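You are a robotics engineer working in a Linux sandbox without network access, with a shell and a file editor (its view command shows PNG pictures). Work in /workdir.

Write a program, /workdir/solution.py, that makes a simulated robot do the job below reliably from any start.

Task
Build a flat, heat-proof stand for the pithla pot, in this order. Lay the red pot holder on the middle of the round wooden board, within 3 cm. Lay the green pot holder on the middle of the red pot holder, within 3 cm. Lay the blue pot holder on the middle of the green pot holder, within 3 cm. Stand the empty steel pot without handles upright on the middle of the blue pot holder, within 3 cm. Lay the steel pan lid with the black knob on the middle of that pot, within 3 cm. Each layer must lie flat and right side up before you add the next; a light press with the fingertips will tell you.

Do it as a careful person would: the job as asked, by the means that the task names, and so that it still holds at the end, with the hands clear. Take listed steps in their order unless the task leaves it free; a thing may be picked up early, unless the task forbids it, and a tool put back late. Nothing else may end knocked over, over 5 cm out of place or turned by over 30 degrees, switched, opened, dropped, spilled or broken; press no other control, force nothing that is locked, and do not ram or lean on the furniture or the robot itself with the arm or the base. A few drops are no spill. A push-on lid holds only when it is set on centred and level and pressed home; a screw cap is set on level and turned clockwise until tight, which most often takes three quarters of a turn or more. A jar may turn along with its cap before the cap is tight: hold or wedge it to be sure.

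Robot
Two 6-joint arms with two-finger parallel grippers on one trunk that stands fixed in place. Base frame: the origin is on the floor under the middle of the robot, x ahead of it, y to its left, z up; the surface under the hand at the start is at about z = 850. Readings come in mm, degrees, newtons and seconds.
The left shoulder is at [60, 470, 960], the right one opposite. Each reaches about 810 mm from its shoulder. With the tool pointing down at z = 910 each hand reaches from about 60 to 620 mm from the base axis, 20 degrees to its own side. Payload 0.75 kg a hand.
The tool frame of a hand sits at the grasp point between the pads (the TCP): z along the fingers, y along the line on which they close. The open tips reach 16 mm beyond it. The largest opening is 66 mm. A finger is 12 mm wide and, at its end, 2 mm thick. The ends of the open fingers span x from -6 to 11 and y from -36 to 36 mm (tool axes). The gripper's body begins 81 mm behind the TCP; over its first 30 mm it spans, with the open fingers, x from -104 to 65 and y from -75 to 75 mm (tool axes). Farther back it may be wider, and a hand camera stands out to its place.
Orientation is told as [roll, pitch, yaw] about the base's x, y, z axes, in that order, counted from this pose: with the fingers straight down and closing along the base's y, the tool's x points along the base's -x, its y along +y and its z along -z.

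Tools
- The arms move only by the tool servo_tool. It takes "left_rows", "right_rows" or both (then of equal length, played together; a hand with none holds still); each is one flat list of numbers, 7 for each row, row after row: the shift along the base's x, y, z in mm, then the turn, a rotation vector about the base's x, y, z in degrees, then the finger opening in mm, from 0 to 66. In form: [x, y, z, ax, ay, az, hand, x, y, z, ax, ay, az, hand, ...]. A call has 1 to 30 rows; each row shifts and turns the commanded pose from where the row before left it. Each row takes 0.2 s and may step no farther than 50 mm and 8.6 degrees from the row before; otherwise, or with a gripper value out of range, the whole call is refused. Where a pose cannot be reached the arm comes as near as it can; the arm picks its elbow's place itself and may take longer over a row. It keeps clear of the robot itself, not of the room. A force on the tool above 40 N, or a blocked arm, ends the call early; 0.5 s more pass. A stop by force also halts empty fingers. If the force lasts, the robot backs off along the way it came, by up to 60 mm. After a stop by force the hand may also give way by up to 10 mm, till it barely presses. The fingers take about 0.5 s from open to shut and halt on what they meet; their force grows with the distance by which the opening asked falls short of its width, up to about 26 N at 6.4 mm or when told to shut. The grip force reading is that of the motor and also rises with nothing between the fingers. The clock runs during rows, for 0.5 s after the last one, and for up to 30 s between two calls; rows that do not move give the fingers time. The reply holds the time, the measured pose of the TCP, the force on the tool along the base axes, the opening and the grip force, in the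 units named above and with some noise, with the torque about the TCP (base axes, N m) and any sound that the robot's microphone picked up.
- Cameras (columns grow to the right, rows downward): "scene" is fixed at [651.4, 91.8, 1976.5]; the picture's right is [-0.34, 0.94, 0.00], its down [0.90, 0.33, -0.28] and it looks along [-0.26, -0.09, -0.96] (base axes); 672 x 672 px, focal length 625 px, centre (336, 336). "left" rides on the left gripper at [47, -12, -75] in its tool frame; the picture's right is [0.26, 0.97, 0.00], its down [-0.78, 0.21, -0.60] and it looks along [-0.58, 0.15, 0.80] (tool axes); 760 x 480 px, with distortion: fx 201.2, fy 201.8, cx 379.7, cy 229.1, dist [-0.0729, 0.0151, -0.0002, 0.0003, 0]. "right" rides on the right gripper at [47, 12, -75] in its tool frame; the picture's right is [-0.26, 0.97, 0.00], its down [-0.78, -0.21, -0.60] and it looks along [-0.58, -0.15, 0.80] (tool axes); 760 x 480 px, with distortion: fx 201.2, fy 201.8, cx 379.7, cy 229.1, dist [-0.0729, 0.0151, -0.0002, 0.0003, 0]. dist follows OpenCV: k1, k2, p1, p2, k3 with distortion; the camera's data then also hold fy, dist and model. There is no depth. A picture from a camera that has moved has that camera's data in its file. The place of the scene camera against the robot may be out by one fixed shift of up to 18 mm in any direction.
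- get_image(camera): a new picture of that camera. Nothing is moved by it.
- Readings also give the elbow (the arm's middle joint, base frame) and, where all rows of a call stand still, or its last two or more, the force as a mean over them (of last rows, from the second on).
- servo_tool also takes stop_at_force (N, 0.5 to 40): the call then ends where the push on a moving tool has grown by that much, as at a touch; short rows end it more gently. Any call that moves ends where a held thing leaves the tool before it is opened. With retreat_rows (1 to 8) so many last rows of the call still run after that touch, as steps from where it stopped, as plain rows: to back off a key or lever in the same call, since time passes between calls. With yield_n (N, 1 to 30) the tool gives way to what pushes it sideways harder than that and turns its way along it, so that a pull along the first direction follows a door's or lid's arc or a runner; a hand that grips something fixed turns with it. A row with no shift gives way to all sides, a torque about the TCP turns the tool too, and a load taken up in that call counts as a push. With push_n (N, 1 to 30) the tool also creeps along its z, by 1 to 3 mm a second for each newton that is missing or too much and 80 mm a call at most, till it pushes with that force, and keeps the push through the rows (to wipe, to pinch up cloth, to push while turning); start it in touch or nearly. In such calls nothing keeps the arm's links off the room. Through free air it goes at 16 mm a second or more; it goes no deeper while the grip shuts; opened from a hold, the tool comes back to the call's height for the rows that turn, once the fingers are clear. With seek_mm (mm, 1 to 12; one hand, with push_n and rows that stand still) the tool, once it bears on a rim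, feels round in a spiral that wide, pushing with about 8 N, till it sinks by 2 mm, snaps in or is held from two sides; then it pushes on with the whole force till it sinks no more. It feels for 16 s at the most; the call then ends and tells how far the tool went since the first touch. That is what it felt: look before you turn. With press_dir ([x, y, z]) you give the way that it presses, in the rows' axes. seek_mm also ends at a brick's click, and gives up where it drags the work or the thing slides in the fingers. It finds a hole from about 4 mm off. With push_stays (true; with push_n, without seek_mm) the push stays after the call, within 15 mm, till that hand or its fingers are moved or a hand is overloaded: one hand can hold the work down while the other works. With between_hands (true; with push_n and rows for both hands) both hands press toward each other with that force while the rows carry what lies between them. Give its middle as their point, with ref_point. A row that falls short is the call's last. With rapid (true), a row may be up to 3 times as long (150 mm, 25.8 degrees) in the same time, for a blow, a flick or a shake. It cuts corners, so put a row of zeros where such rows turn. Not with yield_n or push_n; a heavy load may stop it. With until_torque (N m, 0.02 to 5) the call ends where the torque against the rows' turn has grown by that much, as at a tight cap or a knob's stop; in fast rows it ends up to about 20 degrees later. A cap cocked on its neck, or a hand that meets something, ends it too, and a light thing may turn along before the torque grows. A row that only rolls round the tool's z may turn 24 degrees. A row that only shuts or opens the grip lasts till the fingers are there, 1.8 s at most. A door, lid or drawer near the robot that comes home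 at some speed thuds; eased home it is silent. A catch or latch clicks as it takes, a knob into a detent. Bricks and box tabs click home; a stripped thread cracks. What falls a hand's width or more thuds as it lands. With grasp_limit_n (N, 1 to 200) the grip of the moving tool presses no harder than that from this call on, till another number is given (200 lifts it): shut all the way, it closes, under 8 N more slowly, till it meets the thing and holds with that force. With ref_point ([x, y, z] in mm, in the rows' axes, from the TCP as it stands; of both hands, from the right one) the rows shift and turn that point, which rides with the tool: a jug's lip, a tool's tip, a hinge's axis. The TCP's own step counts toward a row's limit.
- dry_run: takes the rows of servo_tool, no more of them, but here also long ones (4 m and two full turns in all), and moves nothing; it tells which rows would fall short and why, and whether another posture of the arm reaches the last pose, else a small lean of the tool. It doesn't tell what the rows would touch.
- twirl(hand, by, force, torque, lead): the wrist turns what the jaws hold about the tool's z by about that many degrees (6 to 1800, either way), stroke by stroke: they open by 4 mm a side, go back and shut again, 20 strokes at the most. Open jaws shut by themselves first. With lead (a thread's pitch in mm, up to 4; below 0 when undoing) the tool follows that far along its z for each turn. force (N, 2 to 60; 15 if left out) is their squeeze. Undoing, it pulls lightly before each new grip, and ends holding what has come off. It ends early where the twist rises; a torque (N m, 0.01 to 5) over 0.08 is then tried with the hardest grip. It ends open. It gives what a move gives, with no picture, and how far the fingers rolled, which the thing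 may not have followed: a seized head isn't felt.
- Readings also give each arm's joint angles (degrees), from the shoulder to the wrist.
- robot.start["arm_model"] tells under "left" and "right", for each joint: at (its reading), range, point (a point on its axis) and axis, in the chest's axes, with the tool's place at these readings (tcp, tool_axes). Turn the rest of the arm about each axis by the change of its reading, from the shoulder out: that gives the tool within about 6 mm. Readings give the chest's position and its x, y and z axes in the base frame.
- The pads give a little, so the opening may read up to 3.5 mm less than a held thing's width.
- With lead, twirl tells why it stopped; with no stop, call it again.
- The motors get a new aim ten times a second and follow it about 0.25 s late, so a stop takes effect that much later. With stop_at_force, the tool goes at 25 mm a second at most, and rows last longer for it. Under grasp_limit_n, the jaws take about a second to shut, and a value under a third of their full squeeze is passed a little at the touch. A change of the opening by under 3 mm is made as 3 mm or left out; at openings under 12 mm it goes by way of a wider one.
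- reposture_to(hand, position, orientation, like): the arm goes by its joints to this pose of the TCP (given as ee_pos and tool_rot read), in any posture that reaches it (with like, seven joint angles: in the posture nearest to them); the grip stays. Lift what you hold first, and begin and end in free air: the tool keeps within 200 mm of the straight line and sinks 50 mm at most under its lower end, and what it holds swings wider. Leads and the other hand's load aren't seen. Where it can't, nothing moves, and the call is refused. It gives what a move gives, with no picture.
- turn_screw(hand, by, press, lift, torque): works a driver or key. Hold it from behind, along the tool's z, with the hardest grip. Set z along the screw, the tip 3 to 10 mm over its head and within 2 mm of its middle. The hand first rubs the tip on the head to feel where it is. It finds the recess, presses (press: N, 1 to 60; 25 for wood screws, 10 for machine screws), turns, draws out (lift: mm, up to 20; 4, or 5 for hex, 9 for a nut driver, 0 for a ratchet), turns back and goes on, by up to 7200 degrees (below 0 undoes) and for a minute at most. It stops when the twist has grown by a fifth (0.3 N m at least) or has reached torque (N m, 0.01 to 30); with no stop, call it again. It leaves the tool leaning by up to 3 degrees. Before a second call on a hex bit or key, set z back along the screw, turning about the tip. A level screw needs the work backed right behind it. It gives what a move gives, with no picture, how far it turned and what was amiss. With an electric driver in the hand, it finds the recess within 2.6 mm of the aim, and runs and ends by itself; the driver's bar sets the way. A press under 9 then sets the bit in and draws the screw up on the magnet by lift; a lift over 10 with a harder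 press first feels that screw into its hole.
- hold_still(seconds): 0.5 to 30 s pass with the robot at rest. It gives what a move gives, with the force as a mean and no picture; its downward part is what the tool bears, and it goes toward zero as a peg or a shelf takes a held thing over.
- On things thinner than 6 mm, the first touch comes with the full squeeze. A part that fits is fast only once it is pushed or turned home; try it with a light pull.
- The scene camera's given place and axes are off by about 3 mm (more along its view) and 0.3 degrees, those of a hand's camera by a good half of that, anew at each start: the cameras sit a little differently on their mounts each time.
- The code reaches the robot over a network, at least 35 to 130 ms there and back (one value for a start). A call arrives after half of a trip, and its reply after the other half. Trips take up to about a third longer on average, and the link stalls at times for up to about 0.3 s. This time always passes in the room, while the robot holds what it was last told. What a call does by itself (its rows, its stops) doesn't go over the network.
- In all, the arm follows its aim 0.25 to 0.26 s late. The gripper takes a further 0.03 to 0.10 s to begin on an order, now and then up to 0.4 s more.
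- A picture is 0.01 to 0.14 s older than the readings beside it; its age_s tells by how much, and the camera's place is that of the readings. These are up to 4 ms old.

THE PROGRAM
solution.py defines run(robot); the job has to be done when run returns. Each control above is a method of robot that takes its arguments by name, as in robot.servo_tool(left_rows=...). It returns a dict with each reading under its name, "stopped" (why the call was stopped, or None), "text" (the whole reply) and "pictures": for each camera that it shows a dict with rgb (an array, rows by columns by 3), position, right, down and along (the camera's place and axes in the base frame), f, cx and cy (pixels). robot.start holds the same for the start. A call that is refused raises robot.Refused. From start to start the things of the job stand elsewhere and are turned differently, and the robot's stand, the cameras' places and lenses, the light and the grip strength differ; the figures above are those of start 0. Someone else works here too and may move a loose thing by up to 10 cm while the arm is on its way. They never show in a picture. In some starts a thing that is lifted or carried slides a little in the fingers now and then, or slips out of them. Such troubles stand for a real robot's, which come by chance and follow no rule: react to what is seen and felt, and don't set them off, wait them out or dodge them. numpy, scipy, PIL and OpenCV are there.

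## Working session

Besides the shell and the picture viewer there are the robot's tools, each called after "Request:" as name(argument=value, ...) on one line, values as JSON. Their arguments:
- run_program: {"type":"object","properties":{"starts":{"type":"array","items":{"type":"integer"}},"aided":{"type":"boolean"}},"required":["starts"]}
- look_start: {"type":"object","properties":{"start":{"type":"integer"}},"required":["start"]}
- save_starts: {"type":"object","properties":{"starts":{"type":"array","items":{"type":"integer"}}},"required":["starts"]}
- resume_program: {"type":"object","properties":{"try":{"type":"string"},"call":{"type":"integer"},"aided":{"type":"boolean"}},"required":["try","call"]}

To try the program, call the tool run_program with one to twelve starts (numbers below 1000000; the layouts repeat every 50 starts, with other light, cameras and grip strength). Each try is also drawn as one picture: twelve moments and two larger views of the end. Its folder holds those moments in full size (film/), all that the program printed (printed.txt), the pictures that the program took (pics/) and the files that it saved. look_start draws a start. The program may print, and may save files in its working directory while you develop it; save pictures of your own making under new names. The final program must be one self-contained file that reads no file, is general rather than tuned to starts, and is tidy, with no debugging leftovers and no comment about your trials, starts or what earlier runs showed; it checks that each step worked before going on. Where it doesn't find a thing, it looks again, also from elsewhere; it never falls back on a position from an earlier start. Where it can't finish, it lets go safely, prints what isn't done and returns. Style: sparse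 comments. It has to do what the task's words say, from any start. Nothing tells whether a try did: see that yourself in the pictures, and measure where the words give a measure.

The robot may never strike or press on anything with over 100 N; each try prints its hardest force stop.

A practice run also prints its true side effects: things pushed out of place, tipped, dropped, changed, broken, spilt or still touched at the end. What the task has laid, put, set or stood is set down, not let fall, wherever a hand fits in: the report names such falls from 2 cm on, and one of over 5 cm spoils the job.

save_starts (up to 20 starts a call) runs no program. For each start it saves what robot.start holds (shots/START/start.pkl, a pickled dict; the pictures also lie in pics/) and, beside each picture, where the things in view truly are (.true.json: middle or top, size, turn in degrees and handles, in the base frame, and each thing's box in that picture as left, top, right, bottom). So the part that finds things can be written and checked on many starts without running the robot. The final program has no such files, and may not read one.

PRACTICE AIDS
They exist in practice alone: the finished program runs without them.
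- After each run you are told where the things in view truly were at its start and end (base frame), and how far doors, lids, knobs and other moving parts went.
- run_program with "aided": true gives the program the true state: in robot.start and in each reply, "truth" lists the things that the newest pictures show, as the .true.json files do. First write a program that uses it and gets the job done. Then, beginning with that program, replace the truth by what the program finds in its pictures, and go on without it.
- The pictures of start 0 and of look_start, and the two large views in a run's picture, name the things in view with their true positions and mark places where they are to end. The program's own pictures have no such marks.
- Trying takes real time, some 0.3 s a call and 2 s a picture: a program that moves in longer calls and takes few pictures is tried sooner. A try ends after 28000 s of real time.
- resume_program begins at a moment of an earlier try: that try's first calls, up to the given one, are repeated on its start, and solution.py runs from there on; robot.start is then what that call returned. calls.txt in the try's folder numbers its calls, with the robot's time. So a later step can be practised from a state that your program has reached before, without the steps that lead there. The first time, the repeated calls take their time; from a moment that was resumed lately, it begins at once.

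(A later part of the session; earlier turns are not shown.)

View /tmp/m.png

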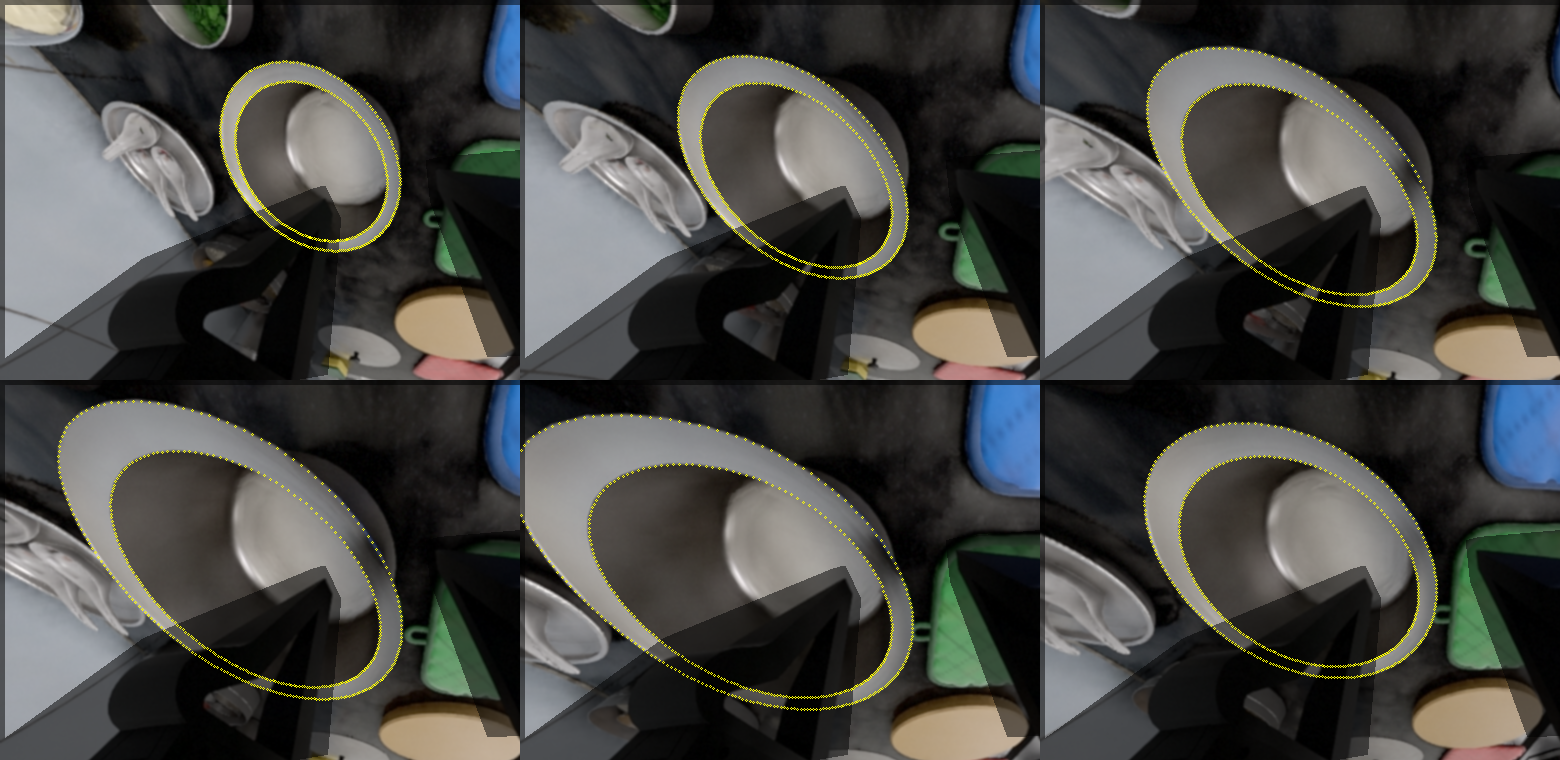

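```bash
cd /workdir && cat build.sh && wc -l src/*.py && cat src/a_head.py src/b_vision.py
```

```text
#!/bin/sh
cat src/*.py > solution.py
[ "$1" = dev ] && cat dev/tail.py >> solution.py
python3 -m py_compile solution.py && wc -l solution.py
  112 src/a_head.py
  345 src/b_vision.py
  135 src/c_arm.py
  116 src/d_plan.py
  318 src/e_job.py
 1026 total
"""Stack three pot holders, a pot and its lid on the round board.

The scene camera finds the things, a hand's camera guides each grip. A pot holder is pinched by
its loop, the pot by its rim, the lid by its knob. What one grip cannot bring to the stack is set
down on free counter on the way and taken anew. Units: mm, degrees, newtons.
"""
from dataclasses import dataclass, field

import cv2
import numpy as np
from scipy import ndimage
from scipy.spatial.transform import Rotation

X, Y, Z = np.eye(3)
COUNTER = 850.0

HOLDER_HALF, HOLDER_CORNER, HOLDER_THICK = 91.0, 34.0, 10.5
LOOP_HALF, LOOP_END, LOOP_CORD = 11.2, 113.5, 2.45
BOARD_RADIUS, BOARD_THICK = 115.0, 22.0
POT_RADIUS, POT_MOUTH, POT_FLARE, POT_HEIGHT = 79.0, 66.0, 5.0, 88.0
LID_RADIUS, LID_HEIGHT = 121.0, 39.0

DOWN = np.diag([-1.0, 1.0, -1.0])
UPPER_ARM, FOREARM, HAND, LONGEST = 306.0, 300.0, 200.0, 596.0
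TIP, PAD_MIDDLE, WIDE = 16.0, 2.5, 66.0
CLEARANCE, TALLEST = 35.0, 150.0


def turn(vector):
    return Rotation.from_rotvec(vector, degrees=True).as_matrix()


def turn_of(matrix):
    return Rotation.from_matrix(matrix).as_rotvec(degrees=True)


def yawed(angle):
    return turn(np.multiply.outer(angle, Z))


def norm(v):
    return np.linalg.norm(v, axis=-1)


def heading(v):
    return np.degrees(np.arctan2(v[..., 1], v[..., 0]))


def circle(radius, z=0.0, count=48):
    a = np.arange(count) * 2 * np.pi / count
    return np.stack([radius * np.cos(a), radius * np.sin(a), np.full(count, z)], axis=1)


def grid(*axes):
    return np.stack(np.meshgrid(*axes, indexing="ij"), axis=-1)


@dataclass
class Pose:
    """A place and its axes; either may be an array of many."""
    p: np.ndarray
    R: np.ndarray = field(default_factory=lambda: np.eye(3))

    def __matmul__(self, other):
        return Pose(self.p + (self.R @ other.p[..., None])[..., 0], self.R @ other.R)

    def __getitem__(self, index):
        return Pose(self.p[index], self.R[index])

    def inverse(self):
        return Pose(-self.p @ self.R, self.R.T)

    def points(self, local):
        return self.p[..., None, :] + local @ np.swapaxes(self.R, -1, -2)

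    def shifted(self, by):
        return Pose(self.p + by, self.R)

    def backed(self, by):
        return self.shifted(-by * self.R[..., 2])

    @property
    def yaw(self):
        return float(heading(self.R[:, 0]))

    @property
    def lean(self):
        """The rotation vector that takes the vertical to this pose's z."""
        axis = np.cross(Z, self.R[:, 2])
        return axis / max(norm(axis), 1e-9) * np.degrees(np.arccos(np.clip(self.R[2, 2], -1, 1)))

    def levelled(self):
        return Pose(self.p, turn(-self.lean) @ self.R)


def stacked(poses):
    return Pose(np.array([pose.p for pose in poses]), np.array([pose.R for pose in poses]))


def spun(places, step):
    """Each of these places, level and turned to every step degrees."""
    return stacked([Pose(place, R) for place in places for R in yawed(np.arange(0, 360, step))])


def limited(v, length):
    return v * min(1.0, length / max(norm(v), 1e-9))


class Trouble(Exception):
    """A step went wrong; the job goes on from a new look."""


# ---------------------------------------------------------------- seeing

class View:
    """One picture and the camera that took it."""

    def __init__(self, picture, frame=Pose(np.zeros(3))):
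        self.rgb = cv2.GaussianBlur(np.asarray(picture["rgb"], np.float32), (0, 0), 0.8)
        self.grey = self.rgb.min(axis=2)
        self.eye = frame.p + frame.R @ picture["position"]
        self.axes = np.array([frame.R @ picture[k] for k in ("right", "down", "along")])
        self.focal = np.array([picture["f"], picture.get("fy", picture["f"])])
        self.centre = np.array([picture["cx"], picture["cy"]])
        self.dist = np.array(picture.get("dist", np.zeros(5)), float)
        self.clear = np.zeros(self.grey.shape, np.uint8)
        self.clear[3:-3, 3:-3] = 1

    def hide(self, points):
        cv2.fillConvexPoly(self.clear, cv2.convexHull(self.pixels(points.reshape(-1, 3)).astype(np.int32)), 0)

    def hide_fingers(self, tool, opening):
        finger = np.array([(-8, -2, 17), (12, -2, 17), (-8, 4, 17), (12, 4, 17), (29, 2, -42),
                           (29, 26, -42), (-28, 0, -50), (-28, 26, -50), (24, 36, -68)])
        for side in (1, -1):
            self.hide(tool.points((finger + Y * opening / 2) * [1, side, 1]))
        self.clear = cv2.erode(self.clear, np.ones((5, 5)))
        self.clear[int(0.8 * len(self.clear)):] = 0

    def pixels(self, points):
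        seen = (points - self.eye) @ self.axes.T
        flat = seen[..., :2] / np.maximum(seen[..., 2:], 1.0)
        r2 = np.minimum(flat[..., :1] ** 2 + flat[..., 1:] ** 2, 9.0)
        gain = 1 + r2 * (self.dist[0] + r2 * (self.dist[1] + r2 * self.dist[4]))
        return np.clip(self.centre + self.focal * flat * gain, -5000, 5000)

    def rays(self, pixels):
        flat = ((pixels - self.centre) / self.focal)[:, None]
        flat = cv2.undistortPointsIter(flat, np.eye(3), self.dist, None, None, (3, 40, 1e-6))[:, 0]
        rays = np.c_[flat, np.ones(len(flat))] @ self.axes
        return rays / norm(rays)[:, None]

    def sample(self, image, points, order=1):
        """The image's values at these points of the room; NaN where they are not in view."""
        at = np.moveaxis(self.pixels(points), -1, 0)[::-1]
        image = np.where(self.clear > 0, image, np.nan)
        return ndimage.map_coordinates(image, at, order=order, cval=np.nan)

    def at_height(self, pose, z):
        """The pose slid along its line of sight to the height z."""
        return Pose(self.eye + (pose.p - self.eye) * (z - self.eye[2]) / (pose.p[..., 2:] - self.eye[2]), pose.R)


FROM_ABOVE = np.array([50, 50, 12, 0.3, 0.3, 30])
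FROM_HAND = np.array([30, 30, 15, 6, 6, 15])
FROM_CLOSE = np.array([8, 8, 1.5, 0.6, 0.6, 3])


def fit(view, misses, pixels, pose, slack, scales, bleed=0.0):
    """Move a pose till the rays through the outline's pixels graze the thing.

    slack: how far it may be expected to shift and turn. scales: the tolerance of each round, in
    pixels. bleed: by about how many pixels blur widens the outline.
    Returns the pose and where the rays that agree with it cross the thing's own plane.
    """
    rays = view.rays(pixels)

    def moved(x):
        return Pose(pose.p + x[:3], turn(x[3:6]) @ pose.R)

    def residuals(x):
        trial = moved(x)
        eye, along = (view.eye - trial.p) @ trial.R, rays @ trial.R
        dip = np.minimum(along[:, 2], -0.05)
        slope = along[:, :2] / dip[:, None]
        hits = eye[:2] - slope * eye[2]
        return misses(hits, slope) * view.focal[0] * -dip / max(eye[2], 10.0) - bleed - x[6], hits

    x, stiffness = np.zeros(7), 1 / np.square([*slack, 0.1 + 0.5 * bleed])
    for scale in np.repeat(scales, 5):
        r = residuals(x)[0]
        J = np.stack([residuals(x + d)[0] - r for d in 0.05 * np.eye(7)], axis=1) / 0.05
        w = 0.3 / scale ** 2 / (1 + (r / scale) ** 2) ** 2
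        x -= np.linalg.solve(J.T @ (J * w[:, None]) + np.diag(stiffness), J.T @ (w * r) + stiffness * x)
    r, hits = residuals(x)
    return moved(x), hits[np.abs(r) < 1.5]


def coverage(hits):
    """The share of the way round on which an outline was seen."""
    return np.count_nonzero(np.bincount((heading(hits) % 360 // 10).astype(int)) > 1) / 36


def edge_miss(beyond, normal, slope, rounding=0.0, half_height=0.0):
    """How far rays pass outside an upright, rounded edge."""
    skew = (slope * normal).sum(axis=1)
    return (beyond + rounding - half_height * np.abs(skew)) / np.hypot(1, skew) - rounding


def outward(v):
    length = norm(v)
    return length, v / np.maximum(length, 1e-9)[:, None]


class Thing:
    """pose: where it was last seen, z up. rise: from its foot to the pose's origin."""
    peek = 0.0

    def __init__(self, name):
        self.name, self.pose = name, None

    @property
    def top(self):
        return self.pose.p[2] - self.rise + self.height

    def middle(self, pose):
        return pose.p[:2]

    def distance(self, pose, points):
        """From the outline to these points, seen from above; below 0 inside."""
        return norm(points[..., :2] - pose.p[..., :2]) - self.radius

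    @property
    def underside(self):
        rim = self.rim()
        return np.vstack([rim, 0.6 * rim[::3], np.zeros(3)]) - self.rise * Z

    def rim(self):
        return circle(self.radius, count=24)

    def hide_in(self, view, pose):
        rim = 1.04 * self.rim()[:24]
        view.hide(pose.points(np.vstack([rim, rim - self.rise * Z])))

    def press_spot(self, R):
        """Where the fingertips press on it, and how far apart."""
        return np.r_[self.pose.p[:2], self.top], 12.0

    def search(self, view, places):
        """The likeliest of these places, as a pose."""
        return Pose(places[np.argmax(self.likeness(view, Pose(places)))])


class Coloured(Thing):
    stride = 3
    FACE = np.vstack([circle(r, count=n) for r, n in ((20, 6), (50, 14), (80, 22))])

    def likeness(self, view, poses):
        tint = view.sample(self.tint(view.rgb), poses.points(self.FACE), order=0)
        return np.clip(np.nan_to_num(tint), 0, self.full_tint).mean(axis=-1)

    def outline(self, view, guess):
        """The pixels that bound the patch of this colour."""
        tint, spots = self.tint(view.rgb), guess.points(self.FACE)
        face = view.sample(tint, spots)
        coloured = face > 0.4 * self.full_tint
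        if coloured.sum() < 4:
            return np.empty((0, 2))
        level = self.edge_level * np.median(face[coloured])
        labels, _ = ndimage.label((tint > level) & (view.clear > 0))
        met = view.sample(labels, spots[coloured], order=0)
        patch = cv2.dilate(np.isin(labels, met[met > 0]).astype(np.uint8), np.ones((3, 3)))
        fine = cv2.resize(tint * patch, None, fx=3, fy=3) > level
        contours, _ = cv2.findContours(fine.astype(np.uint8), cv2.RETR_LIST, cv2.CHAIN_APPROX_NONE)
        pixels = (np.vstack(contours)[::4, 0] + 0.5) / 3 - 0.5
        column, row = np.round(pixels).astype(int).T
        return pixels[cv2.erode(view.clear, np.ones((5, 5)))[row, column] > 0]


class Board(Coloured):
    radius, height, rise = BOARD_RADIUS, BOARD_THICK, BOARD_THICK / 2
    full_tint, edge_level, bleed = 15.0, 0.35, 0.5

    def tint(self, rgb):
        return rgb[..., :2].min(axis=2) - 1.15 * rgb[..., 2]

    def misses(self, hits, slope):
        length, normal = outward(hits)
        return edge_miss(length - self.radius, normal, slope, 2.0, self.rise - 2)

    def refine(self, view, guess, slack):
        pixels = self.outline(view, guess)
        if len(pixels) < 40:
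            return None
        pose, hits = fit(view, self.misses, pixels, guess, slack, (8, 3, 1), self.bleed)
        return pose if coverage(hits) > 0.4 else None


class Holder(Coloured):
    """The origin is the middle of the square; x points to the loop."""
    radius, height, rise = 115.0, HOLDER_THICK, 6.0
    gape, width, peek = 44.0, (12.0, 24.0), 10.0
    full_tint, edge_level, bleed = 35.0, 0.2, 0.8
    CORD = np.array([(98, 9, 0), (103, 9, 0), (108, 6, 0), (111, 0, 0), (108, -6, 0), (103, -9, 0), (98, -9, 0)])

    def __init__(self, name, channel):
        super().__init__(name)
        self.channel = channel

    def middle(self, pose):
        """Half way between the square's middle and that of the whole with its loop."""
        return pose.p[:2] + pose.R[:2, 0] * (LOOP_END - HOLDER_HALF) / 4

    def distance(self, pose, points):
        local = (points - pose.p) @ pose.R
        past = np.abs(local[..., :2]) - (HOLDER_HALF - HOLDER_CORNER)
        square = norm(np.maximum(past, 0)) + np.minimum(past.max(axis=-1), 0) - HOLDER_CORNER
        return np.minimum(square, norm(local[..., :2] - [LOOP_END - LOOP_HALF, 0]) - LOOP_HALF)

    def rim(self):
        side = np.array([(91, -57, 0), (91, -28, 0), (91, 0, 0), (91, 28, 0), (91, 57, 0), (81, 81, 0)])
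        return np.vstack([*(side @ R for R in yawed(np.arange(4) * 90)), (LOOP_END, -22, 0), (LOOP_END, 22, 0)])

    def grips(self):
        """Across the loop, with the fingertips on the counter."""
        for lean, inner_edge in ((0, 96.5), (15, 95.5), (-15, 99.5), (30, 95.0), (-30, 103.0)):
            R = turn(Y * lean)
            tips = np.array([inner_edge + 8.5 * R[0, 0], 0, 8.5 * abs(R[2, 0]) - self.rise])
            for side, cost in ((0, 0.0), (180, 0.7)):
                tool = Pose(tips, R @ yawed(side) @ DOWN) @ Pose(-TIP * Z - PAD_MIDDLE * X)
                yield tool, cost + abs(lean) / 3

    def tint(self, rgb):
        return rgb[..., self.channel] - 1.15 * np.delete(rgb, self.channel, axis=2).max(axis=2)

    def square_misses(self, hits, slope):
        past = np.abs(hits) - (HOLDER_HALF - HOLDER_CORNER)
        length, normal = outward(np.maximum(past, 0))
        beyond = length + np.minimum(past.max(axis=1), 0) - HOLDER_CORNER
        return edge_miss(beyond, normal * np.sign(hits), slope, 1.5)

    def misses(self, hits, slope):
        spine = np.clip(hits[:, :1], HOLDER_HALF - 10, LOOP_END - LOOP_HALF) * [1, 0]
        length, normal = outward(hits - spine)
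        loop = edge_miss(np.abs(length - LOOP_HALF + LOOP_CORD) - LOOP_CORD, normal, slope, LOOP_CORD)
        return np.minimum(self.square_misses(hits, slope), loop)

    def search(self, view, places):
        guess = super().search(view, places)
        pixels = self.outline(view, guess)
        if len(pixels) < 40:
            return guess
        fits = [fit(view, self.square_misses, pixels, Pose(guess.p, yawed(a)), FROM_ABOVE, (8, 3, 1), self.bleed)
                for a in (0, 30, 60)]
        square = max(fits, key=lambda f: len(f[1]))[0]
        sides = square @ Pose(np.zeros(3), yawed(np.arange(4) * 90))
        return Pose(square.p, sides.R[np.argmax(self.loop_contrast(view, sides))])

    def loop_contrast(self, view, poses):
        chroma = 1.5 * view.rgb[..., self.channel] - 0.5 * view.rgb.sum(axis=2)
        on, left, right = (view.sample(chroma, poses.points(self.CORD + Y * y)) for y in (0, 26, -26))
        return np.nan_to_num(on - np.fmax(left, right)).mean(axis=-1)

    def refine(self, view, guess, slack):
        pixels = self.outline(view, guess)
        if len(pixels) < 40:
            return None
        pose, hits = fit(view, self.misses, pixels, guess, slack, (20, 8, 3, 1), self.bleed)
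        return pose if coverage(hits) > 0.3 and len(hits) > 0.4 * len(pixels) else None


class Steel(Thing):
    """A bright thing with circular edges: (radius, height, 1 where it is brighter inside, else -1)."""
    stride = 1

    def contrast(self, view, poses, bright, dark):
        bright, dark = (view.sample(view.grey, poses.points(p), order=0) for p in (bright, dark))
        return np.nan_to_num(np.clip((bright - dark) / (bright + dark + 20), -0.2, 0.2)).mean(axis=-1)

    def misses(self, hits, slope):
        misses = []
        for radius, z, _ in self.edges:
            length, normal = outward(hits + z * slope)
            misses.append(edge_miss(length - radius, normal, slope, 0.5))
        return np.choose(np.abs(misses).argmin(axis=0), misses)

    def edge_pixels(self, view, pose, width):
        steps, found = np.arange(-width, width + 0.1, 0.5), []
        for radius, z, sign in self.edges:
            spokes = pose.points(circle(1, count=144) * (radius + steps)[:, None, None] + z * Z)
            profile = view.sample(view.grey, spokes)
            drop = np.nan_to_num(sign * (profile[:-4] - profile[4:]))
            best = spokes[2:-2][drop.argmax(axis=0), np.arange(144)]
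            found.append(view.pixels(best[drop.max(axis=0) > 5]))
        return np.vstack(found)

    def refine(self, view, guess, slack):
        across = np.arange(-36, 37, 4.0)
        heights, leans = ([-12, -6, 0, 6, 12], [-4, 0, 4]) if slack[3] > 1 else ([0], [0])
        places = guess.p + grid(across, across, heights).reshape(-1, 3)
        tries = [Pose(places, turn(lean) @ guess.R) for lean in grid(leans, leans, [0]).reshape(-1, 3)]
        scores = np.array([self.likeness(view, poses) for poses in tries])
        which, where = np.unravel_index(scores.argmax(), scores.shape)
        pose = Pose(places[where], tries[which].R)
        for width in (8, 5, 4):
            pixels = self.edge_pixels(view, pose, width)
            if len(pixels) < 30:
                return None
            pose, hits = fit(view, self.misses, pixels, pose, slack, (width / 2, 1))
        good = coverage(hits) > 0.3 and self.likeness(view, pose) > self.least_likeness
        return pose if good else None


class Pot(Steel):
    """The origin is the middle of the rim."""
    radius, height, rise = POT_RADIUS, POT_HEIGHT, POT_HEIGHT
    edges, least_likeness = ((POT_RADIUS, 0, 1), (POT_MOUTH, -POT_FLARE, -1)), 0.1
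    gape, width = 56.0, (2.5, 16.0)

    def grips(self):
        """Over the rim, leaning so that the outer finger bears on both flange and wall."""
        for lean, cost in ((20, 0.0), (30, 3.0), (40, 8.0)):
            tips = np.array([POT_MOUTH - 5.5, 0, -12 / np.tan(np.radians(lean))])
            for side in (90, -90):
                tool = Pose(tips, turn(Y * lean) @ yawed(side) @ DOWN) @ Pose(-TIP * Z - PAD_MIDDLE * X)
                for R in yawed(np.arange(0, 360, 15)):
                    yield Pose(np.zeros(3), R) @ tool, cost

    def press_spot(self, R):
        """One fingertip on either side of a chord, so that the push stays over the pot's bottom."""
        return self.pose.p + 62 * limited(R[:, 0] * [99, 99, 0], 1.0), WIDE

    def likeness(self, view, poses):
        flange = circle((POT_RADIUS + POT_MOUTH) / 2, -POT_FLARE / 2, 30)
        beside = circle(POT_RADIUS + 5, 0, 30), circle(POT_MOUTH - 4, -POT_FLARE, 30)
        return sum(self.contrast(view, poses, flange, dark) for dark in beside)


class Lid(Steel):
    """The origin is the middle of the brim."""
    radius, height, rise = LID_RADIUS, LID_HEIGHT, 1.0
    edges, least_likeness = ((LID_RADIUS, 0, 1),), 0.06
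    gape, width = WIDE, (22.0, 36.0)

    def grips(self):
        """Across the knob."""
        for lean, cost in ((20, 0.0), (5, 0.5), (35, 2.0)):
            tool = Pose(Z * (LID_HEIGHT - 6), turn(-Y * lean) @ DOWN) @ Pose(-9 * Z - PAD_MIDDLE * X)
            for R in yawed(np.arange(0, 360, 15)):
                yield Pose(np.zeros(3), R) @ tool, cost

    def likeness(self, view, poses):
        brim = self.contrast(view, poses, circle(LID_RADIUS - 6, 2, 30), circle(LID_RADIUS + 5, 0, 30))
        knob = self.contrast(view, poses, circle(34, 20, 8), circle(9, LID_HEIGHT - 3, 8))
        return brim + 0.4 * knob
```

```bash
cd /workdir && cat src/c_arm.py src/d_plan.py
```

```text
# ---------------------------------------------------------------- moving

BODY = grid([-104, -50, 10, 70], [-75, 0, 75], [-72]).reshape(-1, 3)
FINGERS = grid([2], [-36, 0, 36], [TIP]).reshape(-1, 3)
JOINT = grid([-45, 45], [-45, 45], [0]).reshape(-1, 3)


def excess(value, allowed, unit):
    return np.square(np.maximum(value - allowed, 0) / unit)


class Arm:
    """The hand truly lies off its reading by bias and twist (in the waist's axes); looks correct both."""

    def __init__(self, robot, side):
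        self.robot, self.side, self.sign = robot, side, 1 if side == "left" else -1
        self.shoulder = np.array([60.0, 470.0 * self.sign, 960.0])
        self.home = Pose(np.array([120.0, 250.0 * self.sign, 1070.0]), yawed(-75.0 * self.sign) @ DOWN)
        self.bias, self.twist, self.grip = np.zeros(3), np.zeros(3), WIDE
        self.read(robot.start)
        self.command = self.reading

    def read(self, reply):
        R = Rotation.from_euler("xyz", reply[f"{self.side}_tool_rot"], degrees=True).as_matrix()
        self.reading = Pose(np.array(reply[f"{self.side}_ee_pos"], float), R @ DOWN)
        self.opening, self.elbow = reply[f"{self.side}_opening"], np.array(reply[f"{self.side}_elbow"])
        self.upthrust = reply[f"{self.side}_ft_force"][2]

    def wrist(self, tool):
        return tool.backed(HAND).p - self.shoulder

    def error(self, tool):
        return turn(yawed(heading(self.wrist(tool))) @ self.twist)

    @property
    def tool(self):
        return Pose(self.reading.p + self.bias, self.error(self.reading) @ self.reading.R)

    def as_read(self, tool):
        return Pose(tool.p - self.bias, np.swapaxes(self.error(tool), -1, -2) @ tool.R)

    def calibrate(self, tool):
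        """Take this for the hand's true pose, as far as that is believable."""
        self.bias = limited(tool.p - self.reading.p, 35.0)
        self.twist = limited(turn_of(tool.R @ self.reading.R.T) @ yawed(heading(self.wrist(self.reading))), 11.0)

    def posture(self, tool):
        """The span from shoulder to wrist, and the wrist's bend and spin."""
        wrist = self.wrist(tool)
        span, bearing = norm(wrist), np.radians(heading(wrist))
        fold = np.arccos(np.clip((FOREARM ** 2 + span ** 2 - UPPER_ARM ** 2) / (2 * FOREARM * span), -1, 1))
        rise = np.arcsin(wrist[..., 2] / span) - fold
        forearm = np.stack([np.cos(rise) * np.cos(bearing), np.cos(rise) * np.sin(bearing), np.sin(rise)], axis=-1)
        along = (forearm[..., None, :] @ tool.R)[..., 0, :]
        return span, np.degrees(np.arccos(np.clip(along[..., 2], -1, 1))), heading(along * [-1, 1, 1])

    def strain(self, tool):
        """Below 3 where the arm is at ease, above 30 where it cannot get."""
        span, bend, spin = self.posture(tool)
        return (excess(span, 530, 40) + excess(span, 585, 2.5) + excess(-span, -280, 25) + excess(bend, 110, 4)
                + excess(-bend, -25, 4) + excess(np.abs(spin), 130, 35) + excess(np.abs(spin), 158, 2))

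    def within_reach(self, tool):
        wrist = self.wrist(tool)
        flat = wrist * [1, 1, 0]
        return tool.shifted(limited(flat, np.sqrt(max(LONGEST ** 2 - wrist[2] ** 2, 1.0))) - flat)

    def play(self, commands, pace):
        """Lead the commanded pose through these, by at most pace mm a row."""
        rows = []
        for command in commands:
            step = np.r_[command.p - self.command.p, turn_of(command.R @ self.command.R.T)]
            count = int(max(norm(step[:3]) / pace, norm(step[3:]) / min(8.0, pace / 3))) + 1
            rows += [[*step / count, self.grip]] * count
            self.command = command
        for first in range(0, len(rows), 30):
            reply = self.robot.servo_tool(**{f"{self.side}_rows": np.ravel(rows[first:first + 30]).tolist()})
            self.read(reply)
            if reply["stopped"]:
                self.command = self.reading
                raise Trouble(f"the {self.side} arm was stopped: {reply['stopped']}")

    def follow(self, tools, pace=30.0, keep_lead=True):
        """Go through these true poses. The lead is what the command needs against sag and friction."""
        shift = limited(self.command.p - self.reading.p, 45.0) * keep_lead
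        R = turn(limited(turn_of(self.command.R @ self.reading.R.T), 10.0) * keep_lead)
        self.play([Pose(aim.p + shift, R @ aim.R) for aim in map(self.as_read, tools)], pace)

    def settle(self, tool, within=4.0, leeway=6.0, pace=20.0):
        """Come to this pose, within so many mm sideways and leeway in height."""
        aim = tool
        for _ in range(7):
            self.follow([aim], pace)
            miss = self.tool.p - tool.p
            high_enough = abs(miss[2]) < leeway
            if high_enough and norm(miss[:2]) < within and norm(turn_of(self.tool.R @ tool.R.T)) < 0.7 * within:
                return
            aim = tool.shifted(miss * Z * high_enough)

    def touch_down(self, tool, deepest):
        """Sink on the vertical through this pose till the hand meets something, then ease the push.

        Returns False if it met nothing down to deepest mm under the pose.
        """
        step = np.clip(norm(self.wrist(tool)[:2]) / 170, 1.5, 3.0)
        stalls, most_stalls, most_force = 0, 12, 20.0
        while self.tool.p[2] > tool.p[2] - deepest:
            before = self.tool.p
            aside = limited((tool.p - before) * [0.5, 0.5, 0], 2.0) * (stalls == 0)
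            self.play([self.command.shifted(aside - step * Z)], 10.0)
            if before[2] - self.tool.p[2] > 0.4 * step and self.upthrust < most_force + 5:
                stalls, most_stalls, most_force = 0, 3, self.upthrust + 5
                continue
            stalls += 1
            if stalls >= most_stalls or self.upthrust > most_force:
                self.play([self.command.shifted((min(stalls, 3) + 1.5) * step * Z)], 10.0)
                return True
        return False

    def set_fingers(self, opening):
        self.grip = opening
        self.play([self.command] * 4, 10.0)

    def view(self):
        picture = self.robot.get_image(camera=self.side)["pictures"][self.side]
        view = View(picture, self.tool @ self.reading.inverse())
        view.hide_fingers(self.tool, self.opening)
        return view

    def hide_in(self, view):
        wrist = self.tool.backed(HAND).p
        view.hide(np.vstack([self.tool.points(np.vstack([0.85 * BODY, FINGERS / 2])), wrist + JOINT]))
        view.hide(np.vstack([wrist + JOINT, self.elbow + JOINT]))


# ---------------------------------------------------------------- planning

CELL, CORNER = 5.0, np.array([0.0, -800.0])
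CELLS = grid(np.arange(0, 950, CELL), np.arange(-800, 800, CELL), [COUNTER])[:, :, 0]
RELAY_COST, HOPELESS = 5.0, 70.0


def lookup(heights, points):
    index = np.clip(np.round((points[..., :2] - CORNER) / CELL).astype(int), 0, np.array(heights.shape) - 1)
    return heights[index[..., 0], index[..., 1]]


def padded(heights):
    return ndimage.maximum_filter(heights, 5)


def find_clutter(view, things):
    """A height map of whatever else stands on the counter, each patch taken to be as tall as it is wide."""
    edges = ndimage.gaussian_gradient_magnitude(np.log(view.rgb.max(axis=2) + 20), 0.7)
    marked = np.nan_to_num(view.sample(edges, CELLS + 10 * Z)) > 0.12
    marked &= CELLS[..., 0] > min(thing.pose.p[0] for thing in things)
    for thing in things:
        for z in (thing.top - thing.height, thing.top):
            marked &= thing.distance(thing.pose, view.at_height(Pose(CELLS + 10 * Z), z).p) > 12
    patches = ndimage.binary_erosion(ndimage.binary_fill_holes(ndimage.binary_dilation(marked)))
    labels, count = ndimage.label(patches)
    widths = 2 * CELL * ndimage.maximum(ndimage.distance_transform_edt(patches), labels, np.arange(count + 1))
    return COUNTER + np.where(widths > 35, np.minimum(widths, TALLEST), 0)[labels]


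def route(arm, start, end, heights, hold=None, underside=None):
    """The best way for the tool, as low as what is under it allows. Returns its cost and its poses."""
    body, pivots, clearance = np.vstack([BODY, FINGERS]), [-HAND * Z], CLEARANCE + 25
    if hold is not None:
        body, pivots, clearance = np.vstack([body, hold.points(underside)]), [hold.p, np.zeros(3)], CLEARANCE
    swing = heading(arm.wrist(end)) - heading(arm.wrist(start)) - arm.posture(end)[2] + arm.posture(start)[2]
    rest = turn_of(end.R @ (yawed(swing) @ start.R).T)
    count = int(max(norm(end.p - start.p) / 28, abs(swing + rest[2]) / 7, 2)) + 2
    t = np.linspace(0, 1, count)
    R = turn(np.outer(t, rest)) @ yawed(t * swing) @ start.R
    ways = []
    for pivot in pivots:
        a, b = start.p + start.R @ pivot, end.p + end.R @ pivot
        for bulge in (0, 0.15, -0.15, 0.3, -0.3):
            line = a + np.outer(t, b - a) + np.outer(np.sin(np.pi * t), bulge * np.cross(Z, b - a))
            points = Pose(line - R @ pivot, R).points(body)
            lift = np.maximum((lookup(heights, points) + clearance - points[..., 2]).max(axis=1), 0)
            lift = ndimage.uniform_filter1d(ndimage.maximum_filter1d(lift, 7), 3)
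            tools = Pose(line - R @ pivot + np.outer(lift, Z), R)
            cost = arm.strain(tools).max() + lift.mean() / 30 + abs(bulge) * 2 + abs(swing) / 200
            ways.append((cost, [tools[i] for i in range(count)]))
    return min(ways, key=lambda way: way[0])


@dataclass
class Move:
    cost: float
    arm: Arm
    grip: Pose
    goal: Pose
    onto_stack: bool = True


class Planner:
    """Chooses arm, grip and turn for bringing one thing onto the stack."""

    def __init__(self, arms, thing, heights):
        self.arms, self.thing, self.heights, self.bare = arms, thing, padded(heights), heights == COUNTER
        grips, awkward = zip(*thing.grips())
        self.grips, self.awkward = stacked(grips), np.array(awkward)

    def crowding(self, tools):
        points = tools.points(BODY)
        return np.minimum(excess(lookup(self.heights, points) - points[..., 2], -10, 8).max(axis=-1), 10)

    def posing(self, places):
        """The cost of holding the thing there, by arm, place and grip."""
        tools = places[:, None] @ self.grips
        strain = np.array([arm.strain(tools.shifted(CLEARANCE * Z)) for arm in self.arms])
        return strain + self.crowding(tools) + self.awkward / 2

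    def moves(self, start, goals, count, extra=0.0, later=0.0):
        """The likeliest moves from start to one of the goals, the best first. later only counts in the choice."""
        swing = np.abs(heading(goals.R[:, :, 0] @ start.R)) / 200
        rough = self.posing(stacked([start])) + self.posing(goals) + (swing + extra)[:, None]
        moves = []
        for index in np.argsort(rough + np.reshape(later, (-1, 1)), axis=None)[:count]:
            side, goal, grip = np.unravel_index(index, rough.shape)
            arm, goal, grip = self.arms[side], goals[goal], self.grips[grip]
            ends = (pose.shifted(CLEARANCE * Z) @ grip for pose in (start, goal))
            way = route(arm, *ends, self.heights, grip.inverse(), self.thing.underside)[0]
            moves.append(Move(rough.flat[index] + way, arm, grip, goal))
        return sorted(moves, key=lambda move: move.cost)

    def free_spots(self, counter):
        """Poses on bare counter within this outline, and a cost for the narrowness of each."""
        room = CELL * ndimage.distance_transform_edt(self.bare)
        step = 4 if isinstance(self.thing, Holder) else 8
        places = [p + self.thing.rise * Z for p in CELLS[::step, ::step].reshape(-1, 3)
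                  if cv2.pointPolygonTest(counter, (p[0], p[1]), True) > -20]
        spots = spun(places, 15)
        gaps = lookup(room, spots.points(self.thing.underside)).min(axis=1)
        return spots[gaps > CELL], excess(-gaps[gaps > CELL], -25, 8)

    def best(self, seats, counter):
        """Straight to one of the seats, or first to a spot from where another grip gets there."""
        options = self.moves(self.thing.pose, seats, 30)[:1]
        if options[0].cost > RELAY_COST:
            spots, narrow = self.free_spots(counter)
            onward = (self.posing(spots) + self.posing(seats).min(axis=1, keepdims=True)).min(axis=(0, 2))
            for move in self.moves(self.thing.pose, spots, 24, narrow, onward):
                cost = move.cost + RELAY_COST + self.moves(move.goal, seats, 4)[0].cost
                options.append(Move(cost, move.arm, move.grip, move.goal, False))
        return min(options, key=lambda move: move.cost)
```

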